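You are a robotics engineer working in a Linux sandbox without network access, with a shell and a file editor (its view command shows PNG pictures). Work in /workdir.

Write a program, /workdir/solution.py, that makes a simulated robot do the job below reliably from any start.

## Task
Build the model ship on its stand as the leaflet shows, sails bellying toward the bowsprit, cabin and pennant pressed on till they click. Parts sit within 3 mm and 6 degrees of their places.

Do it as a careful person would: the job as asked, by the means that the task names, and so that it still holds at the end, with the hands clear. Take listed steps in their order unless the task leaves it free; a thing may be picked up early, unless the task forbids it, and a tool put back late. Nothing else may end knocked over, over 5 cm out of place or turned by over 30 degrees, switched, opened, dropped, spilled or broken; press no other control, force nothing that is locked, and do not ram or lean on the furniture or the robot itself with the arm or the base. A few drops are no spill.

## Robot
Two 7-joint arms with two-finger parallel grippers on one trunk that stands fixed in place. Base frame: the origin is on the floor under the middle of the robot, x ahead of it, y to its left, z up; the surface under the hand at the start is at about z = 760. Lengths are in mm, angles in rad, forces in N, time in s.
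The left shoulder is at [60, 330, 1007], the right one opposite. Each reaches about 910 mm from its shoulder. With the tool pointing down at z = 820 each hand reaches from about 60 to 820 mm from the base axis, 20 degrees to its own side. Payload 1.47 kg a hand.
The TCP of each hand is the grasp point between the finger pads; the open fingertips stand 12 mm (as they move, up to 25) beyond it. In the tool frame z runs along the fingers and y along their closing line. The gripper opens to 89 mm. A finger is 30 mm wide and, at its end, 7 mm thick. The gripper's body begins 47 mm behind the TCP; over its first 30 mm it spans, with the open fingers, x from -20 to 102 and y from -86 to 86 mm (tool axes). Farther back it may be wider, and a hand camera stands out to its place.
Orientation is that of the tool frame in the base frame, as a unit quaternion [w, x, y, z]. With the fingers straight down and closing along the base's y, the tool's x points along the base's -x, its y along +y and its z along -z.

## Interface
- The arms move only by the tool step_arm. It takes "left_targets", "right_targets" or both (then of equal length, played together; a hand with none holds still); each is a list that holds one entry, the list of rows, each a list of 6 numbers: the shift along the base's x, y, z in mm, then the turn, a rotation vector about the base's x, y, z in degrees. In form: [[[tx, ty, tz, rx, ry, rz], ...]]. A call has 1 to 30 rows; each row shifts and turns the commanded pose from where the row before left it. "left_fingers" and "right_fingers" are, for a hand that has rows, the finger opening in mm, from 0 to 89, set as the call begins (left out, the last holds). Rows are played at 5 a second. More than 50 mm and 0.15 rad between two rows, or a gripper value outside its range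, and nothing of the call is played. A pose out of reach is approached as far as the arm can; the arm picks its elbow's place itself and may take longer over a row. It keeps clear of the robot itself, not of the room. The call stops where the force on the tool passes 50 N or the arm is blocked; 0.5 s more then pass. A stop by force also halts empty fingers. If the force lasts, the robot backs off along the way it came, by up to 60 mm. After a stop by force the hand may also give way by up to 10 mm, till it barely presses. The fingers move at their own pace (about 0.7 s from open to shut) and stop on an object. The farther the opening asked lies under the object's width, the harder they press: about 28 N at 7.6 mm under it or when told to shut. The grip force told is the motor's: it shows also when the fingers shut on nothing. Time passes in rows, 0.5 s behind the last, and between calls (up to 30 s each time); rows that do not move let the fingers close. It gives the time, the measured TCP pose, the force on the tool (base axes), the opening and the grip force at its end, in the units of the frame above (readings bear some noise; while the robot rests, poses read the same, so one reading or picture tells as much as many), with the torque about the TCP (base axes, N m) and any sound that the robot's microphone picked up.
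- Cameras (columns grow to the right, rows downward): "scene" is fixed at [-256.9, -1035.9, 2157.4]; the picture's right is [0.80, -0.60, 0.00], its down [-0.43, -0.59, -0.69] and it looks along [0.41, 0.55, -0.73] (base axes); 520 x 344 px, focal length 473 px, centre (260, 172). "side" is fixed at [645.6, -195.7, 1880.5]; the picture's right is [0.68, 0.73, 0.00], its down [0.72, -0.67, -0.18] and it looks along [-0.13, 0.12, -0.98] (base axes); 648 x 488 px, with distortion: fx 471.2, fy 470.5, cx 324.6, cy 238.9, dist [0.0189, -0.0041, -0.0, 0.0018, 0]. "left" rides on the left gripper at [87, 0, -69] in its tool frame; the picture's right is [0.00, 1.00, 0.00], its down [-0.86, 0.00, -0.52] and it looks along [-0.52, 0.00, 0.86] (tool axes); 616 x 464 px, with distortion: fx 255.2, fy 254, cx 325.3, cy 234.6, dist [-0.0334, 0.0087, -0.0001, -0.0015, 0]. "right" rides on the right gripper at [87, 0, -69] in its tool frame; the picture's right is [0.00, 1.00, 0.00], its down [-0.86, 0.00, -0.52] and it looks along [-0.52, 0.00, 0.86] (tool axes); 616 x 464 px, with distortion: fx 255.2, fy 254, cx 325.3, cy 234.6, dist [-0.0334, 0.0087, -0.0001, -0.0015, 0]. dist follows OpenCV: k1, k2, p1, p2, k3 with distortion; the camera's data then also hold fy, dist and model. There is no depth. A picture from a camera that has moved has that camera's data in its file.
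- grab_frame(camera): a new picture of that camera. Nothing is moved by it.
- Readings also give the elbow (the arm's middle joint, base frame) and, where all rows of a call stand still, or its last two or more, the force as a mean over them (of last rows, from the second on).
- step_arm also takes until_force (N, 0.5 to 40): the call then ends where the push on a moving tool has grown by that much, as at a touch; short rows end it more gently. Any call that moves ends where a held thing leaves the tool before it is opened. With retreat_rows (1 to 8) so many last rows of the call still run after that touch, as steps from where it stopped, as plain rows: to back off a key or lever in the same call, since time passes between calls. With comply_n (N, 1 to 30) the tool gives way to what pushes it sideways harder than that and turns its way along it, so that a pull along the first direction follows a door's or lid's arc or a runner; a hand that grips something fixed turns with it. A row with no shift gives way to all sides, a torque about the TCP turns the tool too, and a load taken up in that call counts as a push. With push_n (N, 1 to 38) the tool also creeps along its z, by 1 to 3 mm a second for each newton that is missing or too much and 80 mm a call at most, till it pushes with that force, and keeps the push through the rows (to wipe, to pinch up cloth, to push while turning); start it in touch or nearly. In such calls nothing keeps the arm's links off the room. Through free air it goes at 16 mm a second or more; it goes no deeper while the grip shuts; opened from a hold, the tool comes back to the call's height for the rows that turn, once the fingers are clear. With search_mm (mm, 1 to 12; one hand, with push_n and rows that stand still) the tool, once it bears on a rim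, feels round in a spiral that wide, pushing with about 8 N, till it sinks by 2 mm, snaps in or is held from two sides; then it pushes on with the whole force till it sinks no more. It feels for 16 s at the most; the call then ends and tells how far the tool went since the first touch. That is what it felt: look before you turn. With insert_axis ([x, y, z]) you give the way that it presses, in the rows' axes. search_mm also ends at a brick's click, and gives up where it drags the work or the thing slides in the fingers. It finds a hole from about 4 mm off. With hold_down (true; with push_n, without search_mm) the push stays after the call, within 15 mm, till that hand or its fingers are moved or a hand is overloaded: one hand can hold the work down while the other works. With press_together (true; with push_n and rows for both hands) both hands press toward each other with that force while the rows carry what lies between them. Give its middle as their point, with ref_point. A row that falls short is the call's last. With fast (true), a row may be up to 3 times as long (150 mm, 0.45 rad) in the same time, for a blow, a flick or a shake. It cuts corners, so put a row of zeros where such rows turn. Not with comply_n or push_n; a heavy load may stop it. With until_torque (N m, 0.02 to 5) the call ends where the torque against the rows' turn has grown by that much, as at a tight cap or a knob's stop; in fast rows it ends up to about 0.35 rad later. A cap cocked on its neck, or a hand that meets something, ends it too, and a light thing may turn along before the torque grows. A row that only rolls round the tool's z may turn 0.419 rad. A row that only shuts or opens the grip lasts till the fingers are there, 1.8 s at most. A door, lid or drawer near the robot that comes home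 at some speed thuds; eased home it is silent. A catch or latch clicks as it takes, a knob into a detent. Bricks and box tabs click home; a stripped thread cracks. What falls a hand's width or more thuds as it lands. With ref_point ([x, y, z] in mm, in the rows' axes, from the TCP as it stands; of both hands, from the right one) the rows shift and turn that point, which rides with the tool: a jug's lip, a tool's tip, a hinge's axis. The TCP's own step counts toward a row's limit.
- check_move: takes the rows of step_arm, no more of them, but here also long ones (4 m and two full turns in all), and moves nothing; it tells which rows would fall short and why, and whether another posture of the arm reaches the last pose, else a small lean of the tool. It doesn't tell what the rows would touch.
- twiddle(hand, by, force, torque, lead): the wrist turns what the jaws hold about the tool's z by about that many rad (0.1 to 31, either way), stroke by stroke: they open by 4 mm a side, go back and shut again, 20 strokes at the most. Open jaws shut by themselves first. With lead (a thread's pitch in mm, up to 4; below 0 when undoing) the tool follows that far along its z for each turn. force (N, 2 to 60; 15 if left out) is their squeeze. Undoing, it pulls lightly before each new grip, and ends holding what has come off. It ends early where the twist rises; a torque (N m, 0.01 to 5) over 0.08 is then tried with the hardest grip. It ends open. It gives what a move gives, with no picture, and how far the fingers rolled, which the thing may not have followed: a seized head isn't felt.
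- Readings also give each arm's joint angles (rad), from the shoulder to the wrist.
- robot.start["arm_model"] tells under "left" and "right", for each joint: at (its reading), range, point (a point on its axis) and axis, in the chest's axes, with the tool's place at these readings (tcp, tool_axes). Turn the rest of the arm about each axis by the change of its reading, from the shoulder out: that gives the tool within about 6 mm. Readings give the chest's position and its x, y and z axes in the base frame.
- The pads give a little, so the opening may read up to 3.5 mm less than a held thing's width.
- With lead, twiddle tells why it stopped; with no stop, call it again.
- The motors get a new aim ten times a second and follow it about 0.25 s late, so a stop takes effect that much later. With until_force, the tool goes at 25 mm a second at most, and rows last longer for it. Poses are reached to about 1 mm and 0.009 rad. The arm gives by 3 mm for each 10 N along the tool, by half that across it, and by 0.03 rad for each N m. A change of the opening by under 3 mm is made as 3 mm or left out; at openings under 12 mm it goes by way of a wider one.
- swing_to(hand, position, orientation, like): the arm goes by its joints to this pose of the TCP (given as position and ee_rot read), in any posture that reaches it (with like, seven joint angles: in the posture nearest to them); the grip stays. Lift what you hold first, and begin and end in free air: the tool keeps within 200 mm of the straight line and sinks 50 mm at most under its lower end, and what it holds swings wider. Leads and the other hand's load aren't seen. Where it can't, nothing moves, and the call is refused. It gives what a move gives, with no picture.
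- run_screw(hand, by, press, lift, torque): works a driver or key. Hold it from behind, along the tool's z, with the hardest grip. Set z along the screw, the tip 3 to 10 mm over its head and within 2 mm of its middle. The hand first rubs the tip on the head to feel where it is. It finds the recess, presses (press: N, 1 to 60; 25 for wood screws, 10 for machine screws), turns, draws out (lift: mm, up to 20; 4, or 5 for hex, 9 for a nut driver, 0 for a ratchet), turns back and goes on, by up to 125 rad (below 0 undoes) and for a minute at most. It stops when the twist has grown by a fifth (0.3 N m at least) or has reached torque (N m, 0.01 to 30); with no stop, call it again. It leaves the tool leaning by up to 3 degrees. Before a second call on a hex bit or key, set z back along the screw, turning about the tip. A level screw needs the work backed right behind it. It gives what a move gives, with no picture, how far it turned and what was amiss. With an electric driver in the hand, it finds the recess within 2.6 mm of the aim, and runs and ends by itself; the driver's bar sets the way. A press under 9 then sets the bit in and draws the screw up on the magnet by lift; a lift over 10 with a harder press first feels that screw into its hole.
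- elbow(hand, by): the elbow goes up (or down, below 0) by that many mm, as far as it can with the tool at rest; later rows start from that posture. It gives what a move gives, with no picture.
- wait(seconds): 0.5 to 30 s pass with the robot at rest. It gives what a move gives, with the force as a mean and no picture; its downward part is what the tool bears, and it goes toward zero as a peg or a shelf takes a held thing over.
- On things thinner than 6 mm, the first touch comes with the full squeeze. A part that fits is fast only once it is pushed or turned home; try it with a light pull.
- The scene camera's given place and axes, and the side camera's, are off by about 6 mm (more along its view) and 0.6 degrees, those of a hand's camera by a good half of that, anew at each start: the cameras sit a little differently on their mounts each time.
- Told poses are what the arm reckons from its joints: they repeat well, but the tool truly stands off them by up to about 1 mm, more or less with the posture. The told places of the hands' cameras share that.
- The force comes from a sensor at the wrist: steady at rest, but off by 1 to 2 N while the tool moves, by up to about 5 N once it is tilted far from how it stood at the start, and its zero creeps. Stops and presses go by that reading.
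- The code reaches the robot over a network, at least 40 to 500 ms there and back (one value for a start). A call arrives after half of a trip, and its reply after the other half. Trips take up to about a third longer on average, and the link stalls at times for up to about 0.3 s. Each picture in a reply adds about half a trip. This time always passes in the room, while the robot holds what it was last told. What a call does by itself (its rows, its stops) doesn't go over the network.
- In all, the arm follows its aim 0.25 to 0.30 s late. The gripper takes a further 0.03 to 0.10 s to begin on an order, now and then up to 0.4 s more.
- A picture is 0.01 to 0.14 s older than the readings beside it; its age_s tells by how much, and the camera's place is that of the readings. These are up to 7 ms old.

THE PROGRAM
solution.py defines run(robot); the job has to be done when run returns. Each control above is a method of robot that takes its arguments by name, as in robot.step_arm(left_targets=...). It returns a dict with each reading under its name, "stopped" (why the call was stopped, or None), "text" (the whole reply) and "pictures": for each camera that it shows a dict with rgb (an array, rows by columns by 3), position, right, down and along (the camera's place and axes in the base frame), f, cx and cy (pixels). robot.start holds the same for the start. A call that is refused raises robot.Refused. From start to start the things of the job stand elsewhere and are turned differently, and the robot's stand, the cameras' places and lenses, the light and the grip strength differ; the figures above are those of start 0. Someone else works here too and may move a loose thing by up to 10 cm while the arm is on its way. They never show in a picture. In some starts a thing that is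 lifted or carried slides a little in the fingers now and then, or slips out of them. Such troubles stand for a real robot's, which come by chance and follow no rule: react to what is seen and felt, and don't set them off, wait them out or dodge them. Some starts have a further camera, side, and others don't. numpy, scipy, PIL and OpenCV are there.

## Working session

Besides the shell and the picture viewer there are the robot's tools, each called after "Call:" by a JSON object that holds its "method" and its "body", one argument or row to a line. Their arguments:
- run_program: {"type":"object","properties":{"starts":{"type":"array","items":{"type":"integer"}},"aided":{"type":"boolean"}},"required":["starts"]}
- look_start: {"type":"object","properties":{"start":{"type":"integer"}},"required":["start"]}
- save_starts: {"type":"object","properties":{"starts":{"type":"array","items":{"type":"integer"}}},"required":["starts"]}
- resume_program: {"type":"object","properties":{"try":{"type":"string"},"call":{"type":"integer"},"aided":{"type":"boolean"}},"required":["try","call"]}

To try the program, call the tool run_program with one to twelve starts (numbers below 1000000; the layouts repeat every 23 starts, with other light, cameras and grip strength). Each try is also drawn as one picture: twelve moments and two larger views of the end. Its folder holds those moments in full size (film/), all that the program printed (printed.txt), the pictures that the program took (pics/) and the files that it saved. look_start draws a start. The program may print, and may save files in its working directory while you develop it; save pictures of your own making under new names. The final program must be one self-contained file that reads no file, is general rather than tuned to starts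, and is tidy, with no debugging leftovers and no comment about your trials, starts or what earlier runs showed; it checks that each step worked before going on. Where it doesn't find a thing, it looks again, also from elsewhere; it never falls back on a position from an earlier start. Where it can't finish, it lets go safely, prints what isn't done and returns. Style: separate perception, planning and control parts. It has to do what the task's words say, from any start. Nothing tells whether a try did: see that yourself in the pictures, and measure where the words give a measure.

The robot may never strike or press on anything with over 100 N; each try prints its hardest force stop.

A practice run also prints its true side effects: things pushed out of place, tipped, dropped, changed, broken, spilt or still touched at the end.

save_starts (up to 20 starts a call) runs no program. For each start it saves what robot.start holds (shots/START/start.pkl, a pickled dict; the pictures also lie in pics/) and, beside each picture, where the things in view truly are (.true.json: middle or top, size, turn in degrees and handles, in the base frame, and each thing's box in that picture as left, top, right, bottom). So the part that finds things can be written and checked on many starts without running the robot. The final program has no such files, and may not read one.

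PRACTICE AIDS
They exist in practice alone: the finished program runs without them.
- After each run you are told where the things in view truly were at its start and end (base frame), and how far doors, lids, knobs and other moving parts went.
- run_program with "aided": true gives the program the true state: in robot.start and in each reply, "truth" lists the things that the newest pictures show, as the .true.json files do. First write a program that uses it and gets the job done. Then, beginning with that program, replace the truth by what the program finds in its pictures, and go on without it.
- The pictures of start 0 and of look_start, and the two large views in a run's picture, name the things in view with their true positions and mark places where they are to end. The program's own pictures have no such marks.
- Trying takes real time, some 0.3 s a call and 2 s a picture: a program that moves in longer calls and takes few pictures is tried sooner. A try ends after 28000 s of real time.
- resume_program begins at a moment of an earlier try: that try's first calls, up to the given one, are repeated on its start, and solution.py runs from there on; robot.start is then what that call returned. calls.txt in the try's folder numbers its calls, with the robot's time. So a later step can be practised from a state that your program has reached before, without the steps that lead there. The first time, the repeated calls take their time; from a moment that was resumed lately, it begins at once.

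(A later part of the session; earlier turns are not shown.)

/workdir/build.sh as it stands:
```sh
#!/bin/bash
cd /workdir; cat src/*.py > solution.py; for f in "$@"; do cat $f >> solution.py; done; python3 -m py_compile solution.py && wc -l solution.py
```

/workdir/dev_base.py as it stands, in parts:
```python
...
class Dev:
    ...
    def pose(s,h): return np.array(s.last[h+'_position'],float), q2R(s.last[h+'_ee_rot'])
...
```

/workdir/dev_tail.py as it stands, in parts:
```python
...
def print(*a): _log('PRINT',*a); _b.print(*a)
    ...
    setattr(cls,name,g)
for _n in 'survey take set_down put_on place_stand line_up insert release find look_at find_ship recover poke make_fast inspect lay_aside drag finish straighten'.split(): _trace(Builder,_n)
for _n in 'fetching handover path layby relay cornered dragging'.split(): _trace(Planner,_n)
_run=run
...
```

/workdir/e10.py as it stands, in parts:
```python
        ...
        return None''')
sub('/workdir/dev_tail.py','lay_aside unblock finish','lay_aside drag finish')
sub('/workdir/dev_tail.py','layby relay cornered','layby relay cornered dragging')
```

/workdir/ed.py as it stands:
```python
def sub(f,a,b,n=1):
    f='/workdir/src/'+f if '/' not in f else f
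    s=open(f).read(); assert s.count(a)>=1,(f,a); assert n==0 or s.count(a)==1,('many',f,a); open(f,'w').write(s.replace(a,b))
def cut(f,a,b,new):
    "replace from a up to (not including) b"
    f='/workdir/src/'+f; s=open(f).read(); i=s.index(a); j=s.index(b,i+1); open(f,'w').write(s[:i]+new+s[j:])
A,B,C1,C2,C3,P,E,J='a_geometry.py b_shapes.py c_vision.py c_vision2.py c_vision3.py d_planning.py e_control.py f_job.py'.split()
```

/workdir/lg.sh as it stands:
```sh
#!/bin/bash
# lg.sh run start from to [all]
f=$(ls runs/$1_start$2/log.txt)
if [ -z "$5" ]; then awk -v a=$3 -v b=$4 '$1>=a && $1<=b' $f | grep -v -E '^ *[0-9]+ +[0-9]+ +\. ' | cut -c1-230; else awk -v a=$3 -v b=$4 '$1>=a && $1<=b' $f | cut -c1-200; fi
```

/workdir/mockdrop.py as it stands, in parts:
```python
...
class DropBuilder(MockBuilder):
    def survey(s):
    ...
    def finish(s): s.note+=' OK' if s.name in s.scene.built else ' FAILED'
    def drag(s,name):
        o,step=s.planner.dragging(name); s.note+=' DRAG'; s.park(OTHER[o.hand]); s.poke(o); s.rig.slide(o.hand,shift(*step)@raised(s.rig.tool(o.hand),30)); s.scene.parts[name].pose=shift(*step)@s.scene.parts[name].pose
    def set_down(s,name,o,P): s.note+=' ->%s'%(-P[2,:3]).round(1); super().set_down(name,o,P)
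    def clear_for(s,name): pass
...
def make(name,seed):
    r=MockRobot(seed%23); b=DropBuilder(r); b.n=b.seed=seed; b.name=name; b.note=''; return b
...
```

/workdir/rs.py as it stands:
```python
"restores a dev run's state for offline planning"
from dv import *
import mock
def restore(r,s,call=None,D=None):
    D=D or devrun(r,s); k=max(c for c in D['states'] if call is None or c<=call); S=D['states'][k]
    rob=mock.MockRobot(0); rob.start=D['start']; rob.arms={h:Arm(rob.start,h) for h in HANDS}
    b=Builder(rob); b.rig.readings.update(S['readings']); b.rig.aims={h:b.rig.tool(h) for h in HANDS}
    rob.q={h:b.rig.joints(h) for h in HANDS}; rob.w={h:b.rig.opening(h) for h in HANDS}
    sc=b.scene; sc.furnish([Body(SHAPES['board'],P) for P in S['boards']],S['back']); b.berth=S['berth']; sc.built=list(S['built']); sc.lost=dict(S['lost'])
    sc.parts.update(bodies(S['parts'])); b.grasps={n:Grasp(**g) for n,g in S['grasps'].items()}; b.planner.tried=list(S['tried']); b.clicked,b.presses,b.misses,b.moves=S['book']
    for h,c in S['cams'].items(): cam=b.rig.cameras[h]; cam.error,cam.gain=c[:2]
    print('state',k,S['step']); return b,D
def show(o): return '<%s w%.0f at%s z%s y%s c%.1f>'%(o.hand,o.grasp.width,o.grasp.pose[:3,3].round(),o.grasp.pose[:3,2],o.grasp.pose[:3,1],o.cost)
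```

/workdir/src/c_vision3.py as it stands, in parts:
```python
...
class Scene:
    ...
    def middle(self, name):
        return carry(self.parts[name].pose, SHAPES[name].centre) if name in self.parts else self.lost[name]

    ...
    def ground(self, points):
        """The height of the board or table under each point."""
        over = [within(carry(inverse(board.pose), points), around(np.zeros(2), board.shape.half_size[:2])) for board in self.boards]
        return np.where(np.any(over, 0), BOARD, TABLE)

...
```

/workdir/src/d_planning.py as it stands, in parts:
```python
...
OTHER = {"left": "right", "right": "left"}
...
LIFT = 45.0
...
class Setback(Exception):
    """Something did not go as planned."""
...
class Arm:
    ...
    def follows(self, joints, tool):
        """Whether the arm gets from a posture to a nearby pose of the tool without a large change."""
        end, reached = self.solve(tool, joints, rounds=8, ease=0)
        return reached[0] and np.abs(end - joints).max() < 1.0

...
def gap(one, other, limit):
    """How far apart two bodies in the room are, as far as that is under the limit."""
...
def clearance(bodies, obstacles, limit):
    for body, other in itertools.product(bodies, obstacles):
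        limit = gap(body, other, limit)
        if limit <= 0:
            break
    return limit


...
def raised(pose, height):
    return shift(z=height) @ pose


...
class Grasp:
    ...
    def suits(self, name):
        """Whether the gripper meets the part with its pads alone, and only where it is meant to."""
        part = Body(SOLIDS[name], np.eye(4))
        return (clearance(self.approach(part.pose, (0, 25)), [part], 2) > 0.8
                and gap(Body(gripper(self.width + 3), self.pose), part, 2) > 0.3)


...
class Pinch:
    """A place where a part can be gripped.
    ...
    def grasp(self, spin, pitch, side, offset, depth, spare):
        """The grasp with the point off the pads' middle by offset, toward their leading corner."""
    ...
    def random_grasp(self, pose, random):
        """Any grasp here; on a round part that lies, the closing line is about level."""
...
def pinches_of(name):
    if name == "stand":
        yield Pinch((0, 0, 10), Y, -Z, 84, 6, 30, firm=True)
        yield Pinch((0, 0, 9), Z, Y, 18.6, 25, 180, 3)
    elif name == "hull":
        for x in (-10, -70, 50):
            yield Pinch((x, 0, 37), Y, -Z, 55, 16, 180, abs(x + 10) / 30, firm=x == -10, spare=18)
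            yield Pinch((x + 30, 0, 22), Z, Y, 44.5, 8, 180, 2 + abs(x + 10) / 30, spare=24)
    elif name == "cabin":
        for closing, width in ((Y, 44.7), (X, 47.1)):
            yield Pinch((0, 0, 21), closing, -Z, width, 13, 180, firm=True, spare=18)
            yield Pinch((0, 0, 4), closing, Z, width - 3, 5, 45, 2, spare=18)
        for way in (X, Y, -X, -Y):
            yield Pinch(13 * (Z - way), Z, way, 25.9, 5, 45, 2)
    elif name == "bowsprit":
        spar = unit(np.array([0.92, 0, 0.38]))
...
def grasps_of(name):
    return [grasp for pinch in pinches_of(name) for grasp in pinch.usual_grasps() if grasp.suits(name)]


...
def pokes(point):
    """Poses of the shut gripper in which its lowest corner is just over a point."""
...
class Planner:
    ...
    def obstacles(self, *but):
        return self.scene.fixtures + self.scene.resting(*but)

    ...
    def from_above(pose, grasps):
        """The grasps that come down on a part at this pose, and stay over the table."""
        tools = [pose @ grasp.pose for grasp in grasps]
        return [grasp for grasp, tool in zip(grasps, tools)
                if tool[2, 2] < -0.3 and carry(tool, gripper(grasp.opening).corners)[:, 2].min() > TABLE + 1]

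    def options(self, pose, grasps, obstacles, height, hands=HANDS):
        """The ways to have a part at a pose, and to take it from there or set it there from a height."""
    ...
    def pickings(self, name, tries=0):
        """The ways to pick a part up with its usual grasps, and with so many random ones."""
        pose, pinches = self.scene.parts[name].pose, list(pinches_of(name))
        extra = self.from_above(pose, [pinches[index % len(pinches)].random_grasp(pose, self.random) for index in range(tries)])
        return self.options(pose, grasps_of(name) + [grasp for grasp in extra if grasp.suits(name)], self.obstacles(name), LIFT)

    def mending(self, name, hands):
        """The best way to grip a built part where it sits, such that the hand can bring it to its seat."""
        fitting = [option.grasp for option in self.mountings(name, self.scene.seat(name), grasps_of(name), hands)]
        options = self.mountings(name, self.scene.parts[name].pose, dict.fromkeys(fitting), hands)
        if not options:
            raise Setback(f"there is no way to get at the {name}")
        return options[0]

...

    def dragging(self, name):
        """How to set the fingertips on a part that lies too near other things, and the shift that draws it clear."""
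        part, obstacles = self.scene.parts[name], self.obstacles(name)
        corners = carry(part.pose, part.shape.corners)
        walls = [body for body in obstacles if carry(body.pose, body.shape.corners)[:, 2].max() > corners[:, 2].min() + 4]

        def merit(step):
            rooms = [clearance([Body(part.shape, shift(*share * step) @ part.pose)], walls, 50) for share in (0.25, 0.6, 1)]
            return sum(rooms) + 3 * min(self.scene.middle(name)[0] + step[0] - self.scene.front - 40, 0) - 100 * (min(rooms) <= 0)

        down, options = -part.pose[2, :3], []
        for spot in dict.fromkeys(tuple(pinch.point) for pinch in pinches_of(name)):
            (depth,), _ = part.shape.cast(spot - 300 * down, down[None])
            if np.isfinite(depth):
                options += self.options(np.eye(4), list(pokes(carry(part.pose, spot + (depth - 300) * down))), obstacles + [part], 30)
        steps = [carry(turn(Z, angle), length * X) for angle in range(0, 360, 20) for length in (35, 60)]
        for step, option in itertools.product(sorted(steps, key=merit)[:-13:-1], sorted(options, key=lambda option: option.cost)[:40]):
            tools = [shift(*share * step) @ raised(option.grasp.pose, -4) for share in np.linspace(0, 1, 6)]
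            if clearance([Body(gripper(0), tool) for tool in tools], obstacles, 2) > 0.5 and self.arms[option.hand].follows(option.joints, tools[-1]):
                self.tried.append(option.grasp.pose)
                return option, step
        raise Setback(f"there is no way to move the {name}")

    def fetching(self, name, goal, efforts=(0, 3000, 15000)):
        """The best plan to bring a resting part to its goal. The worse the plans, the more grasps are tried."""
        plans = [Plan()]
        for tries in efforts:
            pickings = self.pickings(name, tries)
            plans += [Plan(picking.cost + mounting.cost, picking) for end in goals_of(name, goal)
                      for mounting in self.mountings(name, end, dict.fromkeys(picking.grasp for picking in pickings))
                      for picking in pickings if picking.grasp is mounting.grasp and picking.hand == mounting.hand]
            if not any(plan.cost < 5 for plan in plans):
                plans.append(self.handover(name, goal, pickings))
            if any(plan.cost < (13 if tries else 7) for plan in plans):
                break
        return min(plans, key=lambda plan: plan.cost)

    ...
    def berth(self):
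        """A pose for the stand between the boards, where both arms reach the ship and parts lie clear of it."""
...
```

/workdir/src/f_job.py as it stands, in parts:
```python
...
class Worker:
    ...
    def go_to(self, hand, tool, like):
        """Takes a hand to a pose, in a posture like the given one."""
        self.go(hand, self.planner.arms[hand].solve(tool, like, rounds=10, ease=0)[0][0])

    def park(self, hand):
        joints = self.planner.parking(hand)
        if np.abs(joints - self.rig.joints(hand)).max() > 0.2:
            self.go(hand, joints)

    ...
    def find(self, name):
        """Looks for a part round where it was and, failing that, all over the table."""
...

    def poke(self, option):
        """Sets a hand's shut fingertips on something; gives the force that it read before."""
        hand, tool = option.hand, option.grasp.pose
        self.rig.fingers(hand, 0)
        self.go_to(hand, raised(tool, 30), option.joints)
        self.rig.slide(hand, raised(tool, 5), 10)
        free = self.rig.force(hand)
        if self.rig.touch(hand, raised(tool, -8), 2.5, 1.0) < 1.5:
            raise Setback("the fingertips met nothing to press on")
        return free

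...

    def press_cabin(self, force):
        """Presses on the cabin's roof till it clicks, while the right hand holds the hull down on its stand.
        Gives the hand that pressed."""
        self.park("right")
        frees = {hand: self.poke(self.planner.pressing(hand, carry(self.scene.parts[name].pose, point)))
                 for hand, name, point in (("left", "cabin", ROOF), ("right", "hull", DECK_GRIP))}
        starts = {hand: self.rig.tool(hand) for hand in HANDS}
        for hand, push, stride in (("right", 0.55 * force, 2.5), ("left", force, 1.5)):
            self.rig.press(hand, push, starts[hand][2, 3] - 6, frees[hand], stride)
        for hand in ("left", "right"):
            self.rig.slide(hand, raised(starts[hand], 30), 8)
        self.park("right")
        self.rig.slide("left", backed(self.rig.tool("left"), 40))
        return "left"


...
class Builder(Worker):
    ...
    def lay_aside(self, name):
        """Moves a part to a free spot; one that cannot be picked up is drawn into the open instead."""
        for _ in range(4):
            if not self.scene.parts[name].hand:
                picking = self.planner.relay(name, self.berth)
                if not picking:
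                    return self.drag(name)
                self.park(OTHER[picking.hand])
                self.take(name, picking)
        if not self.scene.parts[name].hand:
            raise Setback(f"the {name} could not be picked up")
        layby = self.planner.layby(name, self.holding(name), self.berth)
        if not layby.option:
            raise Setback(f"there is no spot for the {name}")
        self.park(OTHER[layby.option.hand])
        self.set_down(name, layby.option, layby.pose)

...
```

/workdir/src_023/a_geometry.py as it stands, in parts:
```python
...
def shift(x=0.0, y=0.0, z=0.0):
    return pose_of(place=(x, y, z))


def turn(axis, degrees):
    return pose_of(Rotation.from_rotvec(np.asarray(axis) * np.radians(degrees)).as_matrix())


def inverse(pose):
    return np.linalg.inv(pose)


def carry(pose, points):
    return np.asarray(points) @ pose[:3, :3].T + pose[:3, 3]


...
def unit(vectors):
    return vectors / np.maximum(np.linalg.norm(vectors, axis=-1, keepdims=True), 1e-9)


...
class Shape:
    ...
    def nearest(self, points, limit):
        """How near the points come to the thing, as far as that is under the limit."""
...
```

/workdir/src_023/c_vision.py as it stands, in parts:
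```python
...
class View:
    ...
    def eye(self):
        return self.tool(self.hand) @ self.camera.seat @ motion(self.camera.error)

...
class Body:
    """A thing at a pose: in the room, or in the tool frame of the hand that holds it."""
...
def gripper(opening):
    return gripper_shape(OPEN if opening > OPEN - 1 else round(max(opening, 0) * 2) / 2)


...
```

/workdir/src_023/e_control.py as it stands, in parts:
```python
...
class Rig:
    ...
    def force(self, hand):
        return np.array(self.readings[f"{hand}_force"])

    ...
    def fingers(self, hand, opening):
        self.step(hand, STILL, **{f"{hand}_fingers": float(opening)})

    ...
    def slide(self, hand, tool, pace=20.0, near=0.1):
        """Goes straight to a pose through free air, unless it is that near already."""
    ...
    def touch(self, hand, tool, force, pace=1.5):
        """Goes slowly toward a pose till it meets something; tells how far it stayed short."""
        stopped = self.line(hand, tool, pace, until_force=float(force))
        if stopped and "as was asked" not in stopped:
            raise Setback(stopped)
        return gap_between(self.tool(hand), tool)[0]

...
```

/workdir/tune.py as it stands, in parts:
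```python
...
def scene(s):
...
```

```bash
cd /workdir && cat > e13.py <<'EOF'
from ed import *
cut(P,"        pose, pinches = self.scene.parts[name].pose, list(pinches_of(name))","\n    def mending(",'''        pose, pinches, grasps = self.scene.parts[name].pose, list(pinches_of(name)), list(grasps_of(name))
        for pinch in pinches:
            extra = self.from_above(pose, [pinch.random_grasp(pose, self.random) for _ in range(tries // len(pinches))])
            grasps += itertools.islice((grasp for grasp in extra if grasp.suits(name)), tries // 50)
        return self.options(pose, grasps, self.obstacles(name), LIFT)
''')
EOF
python3 e13.py; export OMP_NUM_THREADS=1 OPENBLAS_NUM_THREADS=1; (python3 mockdrop.py cabin,hull,pennant,tall,short,middle,stand 30 40 > v/drop_c.txt) > /dev/null 2>&1 &
sleep 570; cat v/drop_c.txt
```

```text
cabin 31 down[ 0. 0. -1.] at[-18. 374.] ca:L0.1/0.2 OK 3s
cabin 32 down[ 1.  0. -0.1] at[-52. 396.] ca:L2.5 >:R0.3@617,288,911/0.3 OK 5s
cabin 30 down[ 1. -0. -0.1] at[-96. 355.] ca:L3.0/1.7 OK 7s
cabin 34 down[ 1. -0. -0.1] at[ 3. 376.] ca:L2.2/1.7 OK 5s
cabin 33 down[0. 0. 1.] at[-39. 334.] ca:L2.1 >:R0.2@602,231,986/0.2 OK 8s
cabin 35 down[-0. 0. 1.] at[-38. 222.] ca:L2.2 >:R0.4@601,315,988/0.4 OK 7s
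cabin 37 down[-0. 0. -1.] at[-46. 147.] ca:L1.0/0.8 OK 2s
cabin 36 down[0. 0. 1.] at[ 16. 341.] ca:L2.0 >:R0.9@705,115,882/0.9 OK 10s
cabin 39 down[-0. -0. -1.] at[ 20. 225.] ca:L0.1/0.1 OK 4s
cabin 38 down[ 0. -0. 1.] at[-64. 218.] ca:L2.0 >:R0.2@718,30,886/0.2 OK 13s
hull 30 down[-0. -0.8 -0.7] at[ 31. 142.] ASIDE( hu:R4.0 ->[-0. -0. -1.]) hu:R0.0/0.0 OK 43s
hull 32 down[-0. -0.3 0.9] at[97. 69.] hu:R7.2 >:L0.1@706,191,960/0.1 OK 10s
hull 31 down[-0.  0.8 -0.7] at[ 28. 182.] ASIDE( DRAG) ASIDE( hu:R6.5 ->[-0. 1. -0.]) hu:R2.2 >:L0.2@591,-351,901/0.2 OK 86s
hull 34 down[-0. -0.9 -0.3] at[108. 179.] hu:L5.4 >:R0.0@744,-17,890/0.0 OK 20s
hull 35 down[ 0. -0. -1.] at[ 75. 121.] hu:L0.0/0.0 OK 8s
hull 33 down[-0. -0.3 0.9] at[-29. 184.] ASIDE( DRAG) ASIDE( DRAG) ASIDE( DRAG) ASIDE( DRAG) LOOP 121s
hull 37 down[-0. -0.9 -0.3] at[ 51. 328.] hu:L4.6 >:R0.2@738,23,877/0.2 OK 20s
hull 38 down[-0. -0.9 -0.3] at[ 67. 130.] hu:R6.3 >:L0.2@741,167,923/0.2 OK 10s
hull 39 down[-0. -0.9 -0.3] at[-40. 136.] hu:L5.3 >:R0.1@599,301,918/0.1 OK 11s
pennant 30 down[0.2 1. 0. ] at[-62. 201.] pe:L4.0/4.4 OK 10s
pennant 31 down[-0. 0. -1.] at[-45. 238.] pe:L1.9/1.9 OK 5s
hull 36 down[-0. -0.3 0.9] at[ 61. 145.] ASIDE( DRAG) ASIDE( DRAG) ASIDE( DRAG) ASIDE( DRAG) LOOP 117s
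pennant 32 down[0.2 1. 0. ] at[-47. 296.] pe:L4.1/4.6 OK 8s
pennant 34 down[ 0.2 -1.  0. ] at[-29. 328.] pe:L3.6 >:R3.2@625,156,875/3.2 OK 21s
pennant 35 down[-0.7 0.7 0. ] at[-97. 100.] pe:R4.5 >:L3.2@652,308,914/3.2 OK 25s
pennant 33 down[ 0.2 -1.  0. ] at[-83. 104.] ASIDE( DRAG) pe:L3.8 >:R3.2@515,242,860/3.2 OK 51s
pennant 37 down[ 0.2 -1.  0. ] at[74. 83.] pe:L3.8 >:R3.7@713,-28,926/3.7 OK 12s
pennant 36 down[-0.9 -0.5 0. ] at[-17. 148.] pe:L4.3 >:R3.7@707,5,901/3.7 OK 22s
pennant 38 down[-0.7 0.7 -0. ] at[ 41. 175.] pe:L4.4 >:R3.4@714,212,876/3.4 OK 13s
tall mast 30 down[-0.7 0.7 0. ] at[ -85. -143.] ta:L5.7w24.1 >:R0.0@553,-505,943/0.0 OK 23s
tall mast 31 down[-1.  0.2 0. ] at[-87. -55.] ta:R5.6w24.1 >:L0.2@656,-209,977/0.2 OK 16s
tall mast 32 down[-1.  0.2 0. ] at[ 98. -80.] ta:R5.5w10.1 >:L0.1@672,-79,978/0.1 OK 18s
tall mast 33 down[-1.  0.2 0. ] at[-104. -51.] ta:L7.0w24.1 >:R0.0@489,-384,913/0.0 OK 25s
pennant 39 down[0.2 1. 0. ] at[ 68. -44.] ASIDE( DRAG) ASIDE( DRAG) ASIDE( DRAG) ASIDE( DRAG) LOOP 106s
tall mast 34 down[-1.  0.2 0. ] at[ 72. -93.] ta:R5.6w10.1 >:L0.4@744,-123,1011/0.4 OK 23s
tall mast 36 down[-0.7 0.7 0. ] at[ 93. -124.] ASIDE( ta:R4.3w16.0 ->[-0.8 0.4 -0.4]) ta:R1.0w16.0/0.6 OK 53s
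tall mast 35 down[-1.  0.2 0. ] at[-78. -78.] ASIDE( sh:L2.3w16.0 ->[ 0.8 -0.4 -0.4]) ASIDE( ta:R4.3w16.0 ->[-0.8 0.4 -0.4]) ta:R1.1w16.0/0.9 OK 70s
tall mast 37 down[ 0.9 -0.4 -0. ] at[ -3. -280.] ta:R3.5w7.2 >:L0.2@624,-192,957/0.2 OK 13s
tall mast 38 down[-1.  0.2 0. ] at[ -49. -378.] ta:R4.3w10.1 >:L0.2@750,-157,987/0.2 OK 14s
tall mast 39 down[-0.7 0.7 0. ] at[ 117. -384.] ta:R6.9w10.1 >:L0.0@612,-182,935/0.0 OK 17s
```

```bash
cd /workdir && export OMP_NUM_THREADS=1 OPENBLAS_NUM_THREADS=1; cat > t49.py <<'EOF'
from mockdrop import *
b=make(sys.argv[1],int(sys.argv[2])); b.survey(); n=b.name; print(b.note,b.berth[:3,3],b.scene.front,b.scene.back)
for i in range(4):
    p=b.scene.parts[n]; pk=b.planner.pickings(n,3000); print(b.scene.middle(n)-b.berth[:3,3],len(pk),[round(o.cost,1) for o in pk[:3]])
    o,step=b.planner.dragging(n); print(' step',step,o.hand,o.grasp.pose[:3,2]); p.pose=shift(*step)@p.pose
EOF
python3 t49.py pennant 39; python3 t49.py bowsprit 18; cat v/drop_c.txt | tail -n +41
```

```text
 down[0.2 1.  0. ] at[ 68. -44.] [584.68  57.   760.  ] 444.68359241679354 736.0
[ 73.86 -56.11   5.71] 0 []
 step [ 26.81 -22.5    0.  ] right [ 0.    0.71 -0.71]
[100.68 -78.61   5.71] 0 []
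 step [-6.08 34.47  0.  ] right [ 0.    0.26 -0.97]
[ 94.6  -44.14   5.71] 0 []
 step [  6.08 -34.47   0.  ] right [ 0.    0.5  -0.87]
[100.68 -78.61   5.71] 0 []
 step [-6.08 34.47  0.  ] right [ 0.    0.26 -0.97]
 down[-0. -1. -0.] at[ 88. -11.] [666.36 -10.   760.  ] 546.36 835.0
[110.94  -3.58   8.94] 0 []
 step [  6.08 -34.47   0.  ] right [ 0.18  0.18 -0.97]
[117.02 -38.05   8.94] 0 []
 step [ -6.08 -34.47   0.  ] right [ 0.18  0.18 -0.97]
[110.94 -72.52   8.94] 0 []
 step [  6.08 -34.47   0.  ] right [ 0.18  0.18 -0.97]
[ 117.02 -106.99    8.94] 18 [np.float64(5.5), np.float64(5.6), np.float64(5.7)]
 step [-26.81 -22.5    0.  ] right [ 0.18  0.18 -0.97]
short mast 31 down[ 0.9 -0.4 0.2] at[ 95. -125.] sh:R4.2w7.2 >:L0.2@598,-244,922/0.2 OK 38s
short mast 32 down[ 0.9 -0.4 0.2] at[ -1. -149.] sh:R3.8w7.6 >:L0.2@582,-190,957/0.2 OK 35s
```

```bash
cd /workdir && cat > e14.py <<'EOF'
from ed import *
sub(P,'''            yield Pinch((x + 30, 0, 22), Z, Y''','''            yield Pinch((x, 0, 29), Y, Z, 55.5, 7, 45, 2 + abs(x + 10) / 30, spare=18)
            yield Pinch((x + 30, 0, 22), Z, Y''')
cut(P,"        def merit(step):\n            rooms","        down, options = -part.pose",'''        def merit(step):
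            rooms = [clearance([Body(part.shape, shift(*share * step) @ part.pose)], walls, 15) for share in (0.15, 0.4, 0.7, 1)]
            end = self.scene.middle(name) + step
            openness = min(body.shape.nearest(carry(inverse(body.pose), [end + 70 * Z]), 120) for body in walls)
            return (sum(rooms) + openness - 100 * (min(rooms) <= 0) + 3 * min(end[0] - self.scene.front - 40, 0)
                    - np.linalg.norm(step) / 5 + self.random.uniform(0, 10))

''')
sub(P,"for angle in range(0, 360, 20) for length in (35, 60)]","for angle in range(0, 360, 15) for length in (40, 70, 110)]")
EOF
python3 e14.py; python3 mkres.py 023 40 282; grep -n "^282\|^ 282" runs/023_start40/calls.txt | head -3; cat v/drop_c.txt | tail -n +43
```

```text
2719 solution.py
put_on
282:282 494.0 s grab_frame
short mast 33 down[-1.  0.2 0. ] at[ 81. -87.] sh:L6.3w24.1 >:R0.2@540,160,1022/0.2 OK 24s
short mast 30 down[-1.  0.2 0. ] at[ -44. -120.] ASIDE( sh:L4.3w16.0 ->[-0.8 0.4 -0.4]) sh:L1.5w16.0/0.4 OK 117s
short mast 34 down[ 0.9 -0.4 0.2] at[168. -12.] sh:R0.2w7.6 >:L0.2@726,-11,905/0.2 OK 19s
```

Call:
{"method": "resume_program", "body": {
  "try": "023_start40",
  "call": 282,
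  "aided": true
}}

```text
start 40: the program ran to its end; ended at 1973 s after 500 calls; force stops 0; side effects: none; picture: runs/024_start40/film.png
truly, at the start (base frame, mm): ship stand middle [620.0, -109.0, 784.0], turned 125.0 degrees; ship hull middle [665.0, 210.0, 796.0], turned -92.0 degrees; short mast middle [515.0, -261.0, 779.0], turned -120.0 degrees; tall mast middle [625.0, -568.0, 777.0], turned -173.0 degrees; middle mast middle [487.0, -367.0, 772.0], turned 60.0 degrees; bowsprit middle [539.0, 220.0, 799.0], turned -89.0 degrees; stern cabin middle [520.0, 114.0, 782.0], turned 29.0 degrees; pennant cap middle [639.0, 17.0, 765.0], turned -1.0 degrees; ship parts board middle [615.0, -405.0, 774.0], turned -90.0 degrees; ship parts board middle [605.0, 207.0, 771.0], turned -92.0 degrees
truly, at the end (base frame, mm): ship stand middle [563.0, -60.0, 784.0], turned -90.0 degrees; ship hull middle [563.0, -59.0, 823.0], turned -91.0 degrees; short mast middle [515.0, -260.0, 779.0], turned -120.0 degrees; tall mast middle [625.0, -568.0, 777.0], turned -173.0 degrees; middle mast middle [487.0, -367.0, 772.0], turned 60.0 degrees; bowsprit middle [553.0, 103.0, 778.0], turned 131.0 degrees; stern cabin middle [564.0, 35.0, 853.0], turned 89.0 degrees; pennant cap middle [624.0, 401.0, 765.0], turned 26.0 degrees; ship parts board middle [605.0, 207.0, 771.0], turned -92.0 degrees; striped menu card middle [844.0, 256.0, 802.0], turned -55.0 degrees; wrapped whale biscuit middle [869.0, 351.0, 831.0], turned -53.0 degrees; wrapped lifebuoy biscuit middle [866.0, 350.0, 813.0], turned -55.0 degrees; wrapped sailboat biscuit middle [868.0, 351.0, 795.0], turned -52.0 degrees; wrapped sailboat biscuit middle [936.0, 253.0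, 831.0], turned -54.0 degrees; wrapped whale biscuit middle [867.0, 351.0, 777.0], turned -54.0 degrees; wrapped whale biscuit middle [797.0, 447.0, 813.0], turned -54.0 degrees
Setback: the fingertips met nothing to press on.
Setback: the fingertips met nothing to press on.
Setback: the fingertips met nothing to press on.
Setback: the fingertips met nothing to press on.
Setback: the fingertips met nothing to press on.
)
                ~^^^^^^^^^^^^^
  File "solution.py", line 2180, in find
    views = self.look_at(place, 290, 3)
  File "solution.py", line 2688, in g
    try: return f(self,*a,**k)
                ~^^^^^^^^^^^^^
  File "solution.py", line 2162, in look_at
    views.append(self.rig.view(hand))
                 ~~~~~~~~~~~~~^^^^^^
  File "solution.py", line 1984, in view
    self.call("wait", seconds=0.5)
    ~~~~~~~~~^^^^^^^^^^^^^^^^^^^^^
  File "solution.py", line 2626, in _c
    if _N[0]>_CAP: raise SystemExit('call cap')
                   ^^^^^^^^^^^^^^^^^^^^^^^^^^^^
SystemExit: call cap
```

```bash
cd /workdir && ./lg.sh 024 40 282 400 all | grep -v -E "swing" | cut -c1-170 | head -70; grep -E "FIT|DRAG|RAISED" runs/024_start40/log.txt | cut -c1-150 | tail -40
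```

```text
282     0 PUT_ON bowsprit
282     0  cornered [562. -61. 762.] h-91 8s
282     0  fetching bowsprit 7s
282     0  FIND bowsprit
282     0   LOOK_AT  290 3
292   522   FIT0 sight v[0,1,2]  q0 0.63 best 0.63/266 n27 bowsprit [ 1.1  0.4 -0.1  0.5 -0.4  0.2] 
292   522  fetching bowsprit 8s
292   522  LAY_ASIDE bowsprit
292   522   relay bowsprit 7s
292   522   DRAG bowsprit
292   522    dragging bowsprit 4s
292   522    POKE <left w0 at[541. 109. 803.] z[-0. -0. -1.] y[ 1. -0.  0.] c1.3>
293   544     . step_ L [478.4  37.6 961.8] F [ 0.1  0.5 -0.7] w 0.0 {'left_fingers': 0.0}   
293   544     path left 2s
297   555     . step_ L [540.5 109.1 808.3] F [-0.1  0.4 -0.4] w 0.0    
298   557     . step_ L [541.1 109.  803.3] F [-0.2  0.4  0. ] w 0.0 {'until_force': 2.5}  9 (left hand): TOUCH; the commanded pose now lies on th 
299   558    . step_ L [541.5 108.8 803. ] F [-1.1  0.9  2.9] w 0.0    
300   562    . step_ L [522.8 177.4 801.1] F [ 0.   0.3 -0.4] w 0.0 {'until_force': 15.0}   
301   564    . step_ L [522.7 178.3 831.2] F [ 0.2  0.2 -0.4] w 0.0    
301   564    FIND bowsprit
301   564     LOOK_AT  290 3
302   566      . step_ L [522.7 178.4 830.9] F [ 0.2  0.2 -0.4] w 88.9 {'left_fingers': 89.0}   
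312   579     FIT1 sight v[3,4,5]  q0 0.65 best 0.65/210 n27 bowsprit [-0.2 -0.1  0.9 -0.7 -1.2 -0. ] 
312   579  fetching bowsprit 8s
312   579  FIND bowsprit
312   579   LOOK_AT  290 3
322   602   FIT2 sight v[6,7,8]  q0 0.66 best 0.66/269 n27 bowsprit [ 0.4  0.2 -0.5  0.5  0.3  0.3] 
322   602  fetching bowsprit 9s
322   602  LAY_ASIDE bowsprit
322   602   relay bowsprit 7s
322   602   DRAG bowsprit
322   602    dragging bowsprit 4s
323   626    POKE <right w0 at[541. 109. 803.] z[ 0. -0. -1.] y[0.7 0.7 0. ] c1.4>
324   627     . step_ R [ 399.5 -560.4 1119.5] F [ 0.8 -0.4  0.1] w 0.0 {'right_fingers': 0.0}   
324   627     path right 4s
328   639     . step_ R [540.8 108.8 833.3] F [ 0.7 -0.6  0. ] w 0.0    
329   641     . step_ R [540.8 109.2 808. ] F [ 0.6 -0.6  0. ] w 0.0    
330   644     . step_ R [540.9 109.4 801.5] F [ 0.8 -0.7  1. ] w 0.0 {'until_force': 2.5}  11 (right hand): TOUCH; the commanded pose now lies on  
331   644    . step_ R [541.2 109.7 801.5] F [ 0.5 -1.   3. ] w 0.0    
332   651    . step_ R [513.3 215.5 799.5] F [ 0.8 -0.9  0.3] w 0.0 {'until_force': 15.0}   
333   652    . step_ R [513.4 216.  830.3] F [ 0.5 -0.5  0.1] w 0.0    
333   652    FIND bowsprit
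333   652     LOOK_AT  290 3
345   672     FIT3 sight v[9,10,11]  q0 0.65 best 0.65/261 n27 bowsprit [ 0.7 -0.6 -0.9 -0.1  1.1  2.7] 
345   672  fetching bowsprit 8s
345   672  FIND bowsprit
345   672   LOOK_AT  290 3
355   695   FIT4 sight v[12,13,14]  q0 0.65 best 0.65/231 n27 bowsprit [ 0.6  0.1  1.1 -0.5 -1.1  0.1] 
355   695  fetching bowsprit 8s
355   695  LAY_ASIDE bowsprit
355   695   relay bowsprit 7s
355   695   DRAG bowsprit
355   695    dragging bowsprit 4s
355   695    POKE <left w0 at[540. 100. 806.] z[-0.  -0.3 -1. ] y[-1.  0.  0.] c1.7>
356   717     . step_ L [479.1  38.5 961.3] F [ 0.4  0.5 -0.6] w 0.0 {'left_fingers': 0.0}   
359   723     . step_ L [540.1  99.5 836.3] F [ 0.8  0.  -0.1] w 0.0    
360   725     . step_ L [540.1  99.9 811.3] F [0.5 0.2 0.1] w 0.0    
361   727     . step_ L [539.7  99.4 807. ] F [0.3 0.6 0.6] w 0.0 {'until_force': 2.5}  8 (left hand): TOUCH; the commanded pose now lies on th 
362   728    . step_ L [540.   99.3 806.9] F [-0.7  1.   3.6] w 0.0    
363   734    . step_ L [511.4 205.6 805. ] F [0.5 0.1 0. ] w 0.0 {'until_force': 15.0}   
364   736    . step_ L [511.5 206.2 834.8] F [ 0.7  0.2 -0.1] w 0.0    
364   736    FIND bowsprit
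364   736     LOOK_AT  290 3
365   737      . step_ L [511.5 206.  834.7] F [ 0.7  0.2 -0.1] w 88.9 {'left_fingers': 89.0}   
375   752     FIT5 sight v[15,16,17]  q0 0.67 best 0.67/265 n27 bowsprit [ 2.   0.7  2.9 -6.7  8.2  0.9] 
375   752  fetching bowsprit 7s
375   752  FIND bowsprit
375   752   LOOK_AT  290 3
384   773   FIT6 sight v[18,19,20]  q0 0.67 best 0.67/272 n27 bowsprit [ 0.1  0.3 -0.7  0.8 -0.6  0.4] 
384   773  fetching bowsprit 7s
435   911     FIT9 sight v[27,28,29]  q0 0.64 best 0.64/272 n27 bowsprit [-0.9  0.2  0.5 -0.3  0.  -2.6] 
445   934   FIT10 sight v[30,31,32]  q0 0.64 best 0.64/259 n27 bowsprit [ 0.4 -0.1 -0.8  0.7 -0.1  0.2] 
445   934   DRAG bowsprit
465   990     FIT11 sight v[33,34,35]  q0 0.64 best 0.64/248 n27 bowsprit [-0.6  0.5 -0.   0.8  0.9 -1.7] 
476  1015   FIT12 sight v[36,37,38]  q0 0.64 best 0.64/259 n27 bowsprit [ 0.2 -0.8  0.1 -1.1 -1.   0.3] 
476  1015   DRAG bowsprit
495  1069     FIT13 sight v[39,40,41]  q0 0.66 best 0.66/197 n27 bowsprit [-1.1 -0.1 -0.6  0.5  0.3  0.3] 
505  1094   FIT14 sight v[42,43,44]  q0 0.63 best 0.63/231 n27 bowsprit [ 0.8  0.9  0.9 -0.9 -0.9  0.4] 
505  1094   DRAG bowsprit
530  1164     FIT15 sight v[45,46,47]  q0 0.66 best 0.66/296 n28 bowsprit [-1.3  2.6  1.1  0.1  0.6  4.2] 
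539  1186   FIT16 sight v[48,49,50]  q0 0.63 best 0.63/243 n28 bowsprit [ 0.6  0.1 -0.1  0.5  0.4 -0. ] 
539  1186   DRAG bowsprit
564  1259     FIT17 sight v[51,52,53]  q0 0.65 best 0.65/294 n28 bowsprit [-0.6  0.1  0.  -0.1 -0.2  0.1] 
574  1282   FIT18 sight v[54,55,56]  q0 0.66 best 0.66/265 n28 bowsprit [ 0.1 -0.6 -0.1  0.2 -0.3  0. ] 
574  1282   DRAG bowsprit
597  1352     FIT19 sight v[57,58,59]  q0 0.65 best 0.65/284 n28 bowsprit [-2.2  1.3 -0.   0.2  0.4 -6.9] 
609  1382   FIT20 sight v[60,61,62]  q0 0.66 best 0.67/292 n28 bowsprit [-0.4  0.5 -0.1 -0.2 -0.4 -0. ] 
609  1382   DRAG bowsprit
627  1434     FIT21 sight v[63,64,65]  q0 0.66 best 0.66/268 n28 bowsprit [ 0.3 -0.2  0.1  1.2  1.2 -1.1] 
636  1457   FIT22 sight v[66,67,68]  q0 0.65 best 0.65/246 n28 bowsprit [ 0.1 -0.2 -0.  -0.8 -0.3  0.4] 
636  1457   DRAG bowsprit
656  1516     FIT23 sight v[69,70,71]  q0 0.65 best 0.66/290 n28 bowsprit [ 0.4 -0.3 -0.  -0.3 -1.   1.1] 
666  1539   FIT24 sight v[72,73,74]  q0 0.67 best 0.67/257 n28 bowsprit [-0.7 -0.1 -0.2  0.4  0.4 -0.6] 
666  1539   DRAG bowsprit
671  1572     RAISED the fingertips met nothing to press on ['poke']
685  1610   FIT25 sight v[75,76,77]  q0 0.65 best 0.65/265 n28 bowsprit [-1.4  0.5  0.   0.6  0.3 -5.7] 
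685  1610   DRAG bowsprit
690  1648     RAISED the fingertips met nothing to press on ['poke']
703  1682   FIT26 sight v[78,79,80]  q0 0.65 best 0.65/186 n28 bowsprit [ 0.7  0.9  0.4 -0.8  0.4  0.1] 
703  1682   DRAG bowsprit
722  1743     FIT27 sight v[81,82,83]  q0 0.65 best 0.65/249 n28 bowsprit [-1.  -0.6 -0.2 -0.1 -0.4 -0.9] 
731  1765   FIT28 sight v[84,85,86]  q0 0.64 best 0.64/264 n28 bowsprit [-0.   0.5 -0.1  0.5  0.3 -0.3] 
731  1765   DRAG bowsprit
737  1803     RAISED the fingertips met nothing to press on ['poke']
751  1842   FIT29 sight v[87,88,89]  q0 0.66 best 0.66/261 n28 bowsprit [ 3.9 -1.7  0.  -0.6 -0.9 11.3] 
751  1842   DRAG bowsprit
759  1881     RAISED the fingertips met nothing to press on ['poke']
774  1921   FIT30 sight v[90,91,92]  q0 0.67 best 0.67/281 n28 bowsprit [ 2.5 -0.   0.4 -0.7  0.6  7.5] 
774  1921   DRAG bowsprit
779  1953     RAISED the fingertips met nothing to press on ['poke']
```

```bash
cd /workdir && cat > e15.py <<'EOF'
from ed import *
cut(P,"    def dragging(self, name):","    def fetching(self",'''    def escapes(self, name):
        """Level shifts that would take a part into the open, the best first."""
        part, middle = self.scene.parts[name], self.scene.middle(name)
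        foot = carry(part.pose, part.shape.corners)[:, 2].min()
        walls = [body for body in self.obstacles(name) if carry(body.pose, body.shape.corners)[:, 2].max() > foot + 4]

        def merit(step):
            rooms = [clearance([Body(part.shape, shift(*share * step) @ part.pose)], walls, 15) for share in (0.15, 0.4, 0.7, 1)]
            openness = min(body.shape.nearest(carry(inverse(body.pose), [middle + step + 70 * Z]), 120) for body in walls)
            over_edge = max(self.scene.front + 45 - middle[0] - step[0], 0)
            return sum(rooms) + openness - 100 * (min(rooms) <= 0) - 5 * over_edge - np.linalg.norm(step) / 5 + self.random.uniform(0, 10)

        return sorted((carry(turn(Z, angle), length * X) for angle in range(0, 360, 15) for length in (30, 60, 100)), key=merit)[::-1]

    def shoving(self, name):
        """How to push a part into the open: where the shut fingertips start, and their shift."""
        part, obstacles, tips = self.scene.parts[name], self.obstacles(name), gripper(0)
        bulk = carry(part.pose, part.shape.bulk)
        through = list(pokes(np.r_[bulk[:2], self.scene.ground(bulk) + 1]))
        for step in self.escapes(name)[:40]:
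            starts = []
            for poke in self.random.choice(through, 40):
                for back in range(10, 160, 5):
                    start = replace(poke, pose=shift(*-back * unit(step)) @ poke.pose)
                    if gap(Body(tips, start.pose), part, 4) >= 4:
                        break
                if clearance([Body(tips, shift(*share * step) @ start.pose) for share in np.linspace(0, 1, 6)], obstacles, 2) >= 2:
                    starts.append(start)
            for option in self.options(np.eye(4), starts, obstacles + [part], 30):
                if self.arms[option.hand].follows(option.joints, shift(*step) @ option.grasp.pose):
                    return option, step
        raise Setback(f"there is no way to move the {name}")

''')
cut(J,"    def poke(self, option):","    def press_cabin(",'''    def point_at(self, option):
        """Brings a hand's shut fingertips to just over where they are to be."""
        self.rig.fingers(option.hand, 0)
        self.go_to(option.hand, raised(option.grasp.pose, 30), option.joints)

    def poke(self, option):
        """Sets a hand's shut fingertips on something; gives the force that it read before."""
        hand, tool = option.hand, option.grasp.pose
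        self.point_at(option)
        self.rig.slide(hand, raised(tool, 5), 10)
        free = self.rig.force(hand)
        if self.rig.touch(hand, raised(tool, -8), 2.5, 1.0) < 1.5:
            raise Setback("the fingertips met nothing to press on")
        return free

    def shove(self, name):
        """Pushes a part into the open with the shut fingertips, and looks where it lies then."""
        option, step = self.planner.shoving(name)
        hand, start = option.hand, option.grasp.pose
        self.park(OTHER[hand])
        self.point_at(option)
        if self.rig.touch(hand, start, 3, 2.5) < 5:
            self.rig.touch(hand, shift(*step) @ raised(self.rig.tool(hand), 0.5), 6, 3)
            self.rig.slide(hand, shift(*-5 * unit(step)) @ self.rig.tool(hand))
        self.rig.slide(hand, raised(self.rig.tool(hand), 30), 10)
        self.find(name)

''')
sub(J,"return self.drag(name)","return self.shove(name)")
sub(J,"is drawn into the open instead","is pushed into the open instead")
sub('/workdir/dev_tail.py','lay_aside drag finish','lay_aside shove finish')
sub('/workdir/dev_tail.py','cornered dragging','cornered shoving')
s=open('mockdrop.py').read(); i=s.index("    def drag("); j=s.index("    def set_down")
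open('mockdrop.py','w').write(s[:i]+'''    def shove(s,name):
        o,step=s.planner.shoving(name); s.note+=' SHOVE%s'%step[:2].round(); s.park(OTHER[o.hand]); s.point_at(o); s.rig.slide(o.hand,shift(*step)@raised(s.rig.tool(o.hand),0)); s.scene.parts[name].pose=shift(*step-5*unit(step))@s.scene.parts[name].pose
'''+s[j:])
EOF
python3 e15.py; cat > t47.py <<'EOF'
from rs import *
b,D=restore('023',40,282); t=time.time()
for i in range(3):
    o,step=b.planner.shoving('bowsprit'); print(show(o),step,time.time()-t)
EOF
export OMP_NUM_THREADS=1 OPENBLAS_NUM_THREADS=1; python3 t47.py;  python3 mkres.py 023 40 282;  cat v/drop_c.txt | tail -n +46
```

```text
state 282 put_on
<left w0 at[521.  65. 799.] z[-0.   -0.5  -0.87] y[ 1. -0. -0.] c2.2> [96.59 25.88  0.  ] 1.0650653839111328
<left w0 at[521.  65. 799.] z[-0.   -0.5  -0.87] y[-1.  0.  0.] c2.2> [96.59 25.88  0.  ] 2.3896279335021973
<left w0 at[522.  67. 800.] z[ 0.09 -0.57 -0.81] y[-0.79 -0.54  0.3 ] c3.3> [96.59 25.88  0.  ] 3.976217269897461
2730 solution.py
put_on
short mast 36 down[-1.  0.2 0. ] at[101. -67.] sh:R8.9w24.1 >:L0.2@678,154,905/0.2 OK 14s
short mast 37 down[ 0.9 -0.4 0.2] at[90. -2.] sh:L0.2w7.6 >:R0.3@737,-31,946/0.3 OK 12s
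short mast 38 down[ 0.9 -0.4 0.2] at[108. -43.] sh:L6.5w10.1 >:R0.4@651,160,936/0.4 OK 20s
short mast 39 down[-0.7 0.7 0. ] at[-121. -47.] sh:R6.6w24.1 [there is no free path.] [there is no free path.] FAILED 46s
short mast 35 down[-0.7 0.7 0. ] at[-69. 23.] ASIDE( DRAG) ASIDE( sh:R4.0w16.0 ->[-0.8 0.4 -0.4]) sh:R3.1w16.0/1.4 OK 119s
middle mast 30 down[ 0.9 -0.4 -0. ] at[-107. -58.] mi:L0.4w7.6 [there is no free path.] [there is no free path.] FAILED 52s
middle mast 32 down[-1.  0.2 0. ] at[ -33. -364.] mi:R5.5w10.1 >:L0.1@590,-181,981/0.1 OK 20s
middle mast 31 down[-0.7 0.7 0. ] at[ 62. -125.] ASIDE( mi:R4.3w16.0 ->[-0.8 0.4 -0.4]) mi:R1.0w16.0/0.7 OK 67s
middle mast 33 down[ 0.9 -0.4 -0. ] at[-118. -91.] mi:L0.5w7.6 >:R0.0@562,-420,941/0.0 OK 33s
middle mast 34 down[-1.  0.2 0. ] at[ -18. -126.] mi:R4.4w16.0/2.1 OK 27s
middle mast 35 down[-1.  0.2 0. ] at[ 108. -114.] mi:R9.3w24.1 >:L0.1@668,-66,977/0.1 OK 29s
middle mast 36 down[ 0.9 -0.4 0. ] at[ 151. -108.] mi:R3.6w7.2 >:L0.0@617,-44,922/0.0 OK 23s
middle mast 37 down[-1.  0.2 0. ] at[  0. -323.] mi:R5.5w10.1 >:L0.6@714,-112,983/0.6 OK 18s
middle mast 38 down[-0.9 0.5 0. ] at[ 87. -95.] mi:R5.5w24.1 >:L1.8@637,-263,1027/1.8 OK 15s
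stand 30 down[-0. 0. -1.] at[-38. -32.] st:R0.6 ->[-0. -0. -1.] OK 2s
middle mast 39 down[-0.7 0.7 0. ] at[ -66. -301.] mi:L6.3w24.1 >:R0.1@543,-295,903/0.1 OK 28s
stand 31 down[-0.  0.6 0.8] at[ -9. -15.] ASIDE( DRAG) ASIDE( DRAG) ASIDE( DRAG) ASIDE( DRAG) LOOP 117s
stand 32 down[0. 1. 0.] at[-12. -7.] ASIDE( DRAG) ASIDE( DRAG) ASIDE( DRAG) ASIDE( DRAG) LOOP 121s
stand 33 down[-0. -0.6 0.8] at[-22. -9.] ASIDE( DRAG) ASIDE( DRAG) ASIDE( DRAG) ASIDE( DRAG) LOOP 117s
stand 34 down[-0. 1. 0.] at[104. 20.] ASIDE( DRAG) ASIDE( DRAG) ASIDE( DRAG) ASIDE( DRAG) LOOP 97s
stand 36 down[-0. 0. -1.] at[22. 7.] st:L0.6 ->[-0. -0. -1.] OK 3s
stand 37 down[-0. -0. -1.] at[62. 53.] st:L0.7 ->[-0. -0. -1.] OK 6s
stand 38 down[ 0. -0.6 0.8] at[-72. -79.] ASIDE( DRAG) ASIDE( DRAG) ASIDE( DRAG) ASIDE( DRAG) LOOP 169s
stand 35 down[-0.  0.6 0.8] at[-35. -54.] ASIDE( DRAG) ASIDE( DRAG) ASIDE( DRAG) ASIDE( DRAG) LOOP 186s
stand 39 down[0. 0.6 0.8] at[ 54. -14.] ASIDE( DRAG) ASIDE( DRAG) ASIDE( DRAG) ASIDE( DRAG) LOOP 56s
```

Call:
{"method": "resume_program", "body": {
  "try": "023_start40",
  "call": 282,
  "aided": true
}}

```text
start 40: the program ran to its end; ended at 1539 s after 489 calls; force stops 0; side effects: none; picture: runs/025_start40/film.png
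truly, at the start (base frame, mm): ship stand middle [620.0, -109.0, 784.0], turned 125.0 degrees; ship hull middle [665.0, 210.0, 796.0], turned -92.0 degrees; short mast middle [515.0, -261.0, 779.0], turned -120.0 degrees; tall mast middle [625.0, -568.0, 777.0], turned -173.0 degrees; middle mast middle [487.0, -367.0, 772.0], turned 60.0 degrees; bowsprit middle [539.0, 220.0, 799.0], turned -89.0 degrees; stern cabin middle [520.0, 114.0, 782.0], turned 29.0 degrees; pennant cap middle [639.0, 17.0, 765.0], turned -1.0 degrees; ship parts board middle [615.0, -405.0, 774.0], turned -90.0 degrees; ship parts board middle [605.0, 207.0, 771.0], turned -92.0 degrees
truly, at the end (base frame, mm): ship stand middle [563.0, -60.0, 784.0], turned -90.0 degrees; ship hull middle [563.0, -59.0, 823.0], turned -91.0 degrees; short mast middle [559.0, -19.0, 888.0], turned -90.0 degrees; tall mast middle [559.0, -69.0, 928.0], turned -91.0 degrees; middle mast middle [558.0, -117.0, 905.0], turned -91.0 degrees; bowsprit middle [561.0, -176.0, 870.0], turned -90.0 degrees; stern cabin middle [564.0, 35.0, 853.0], turned 89.0 degrees; pennant cap middle [562.0, -71.0, 1043.0], turned -92.0 degrees; ship parts board middle [615.0, -405.0, 774.0], turned -90.0 degrees; side plate middle [580.0, 640.0, 770.0], turned -90.0 degrees
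The ship is built.
```

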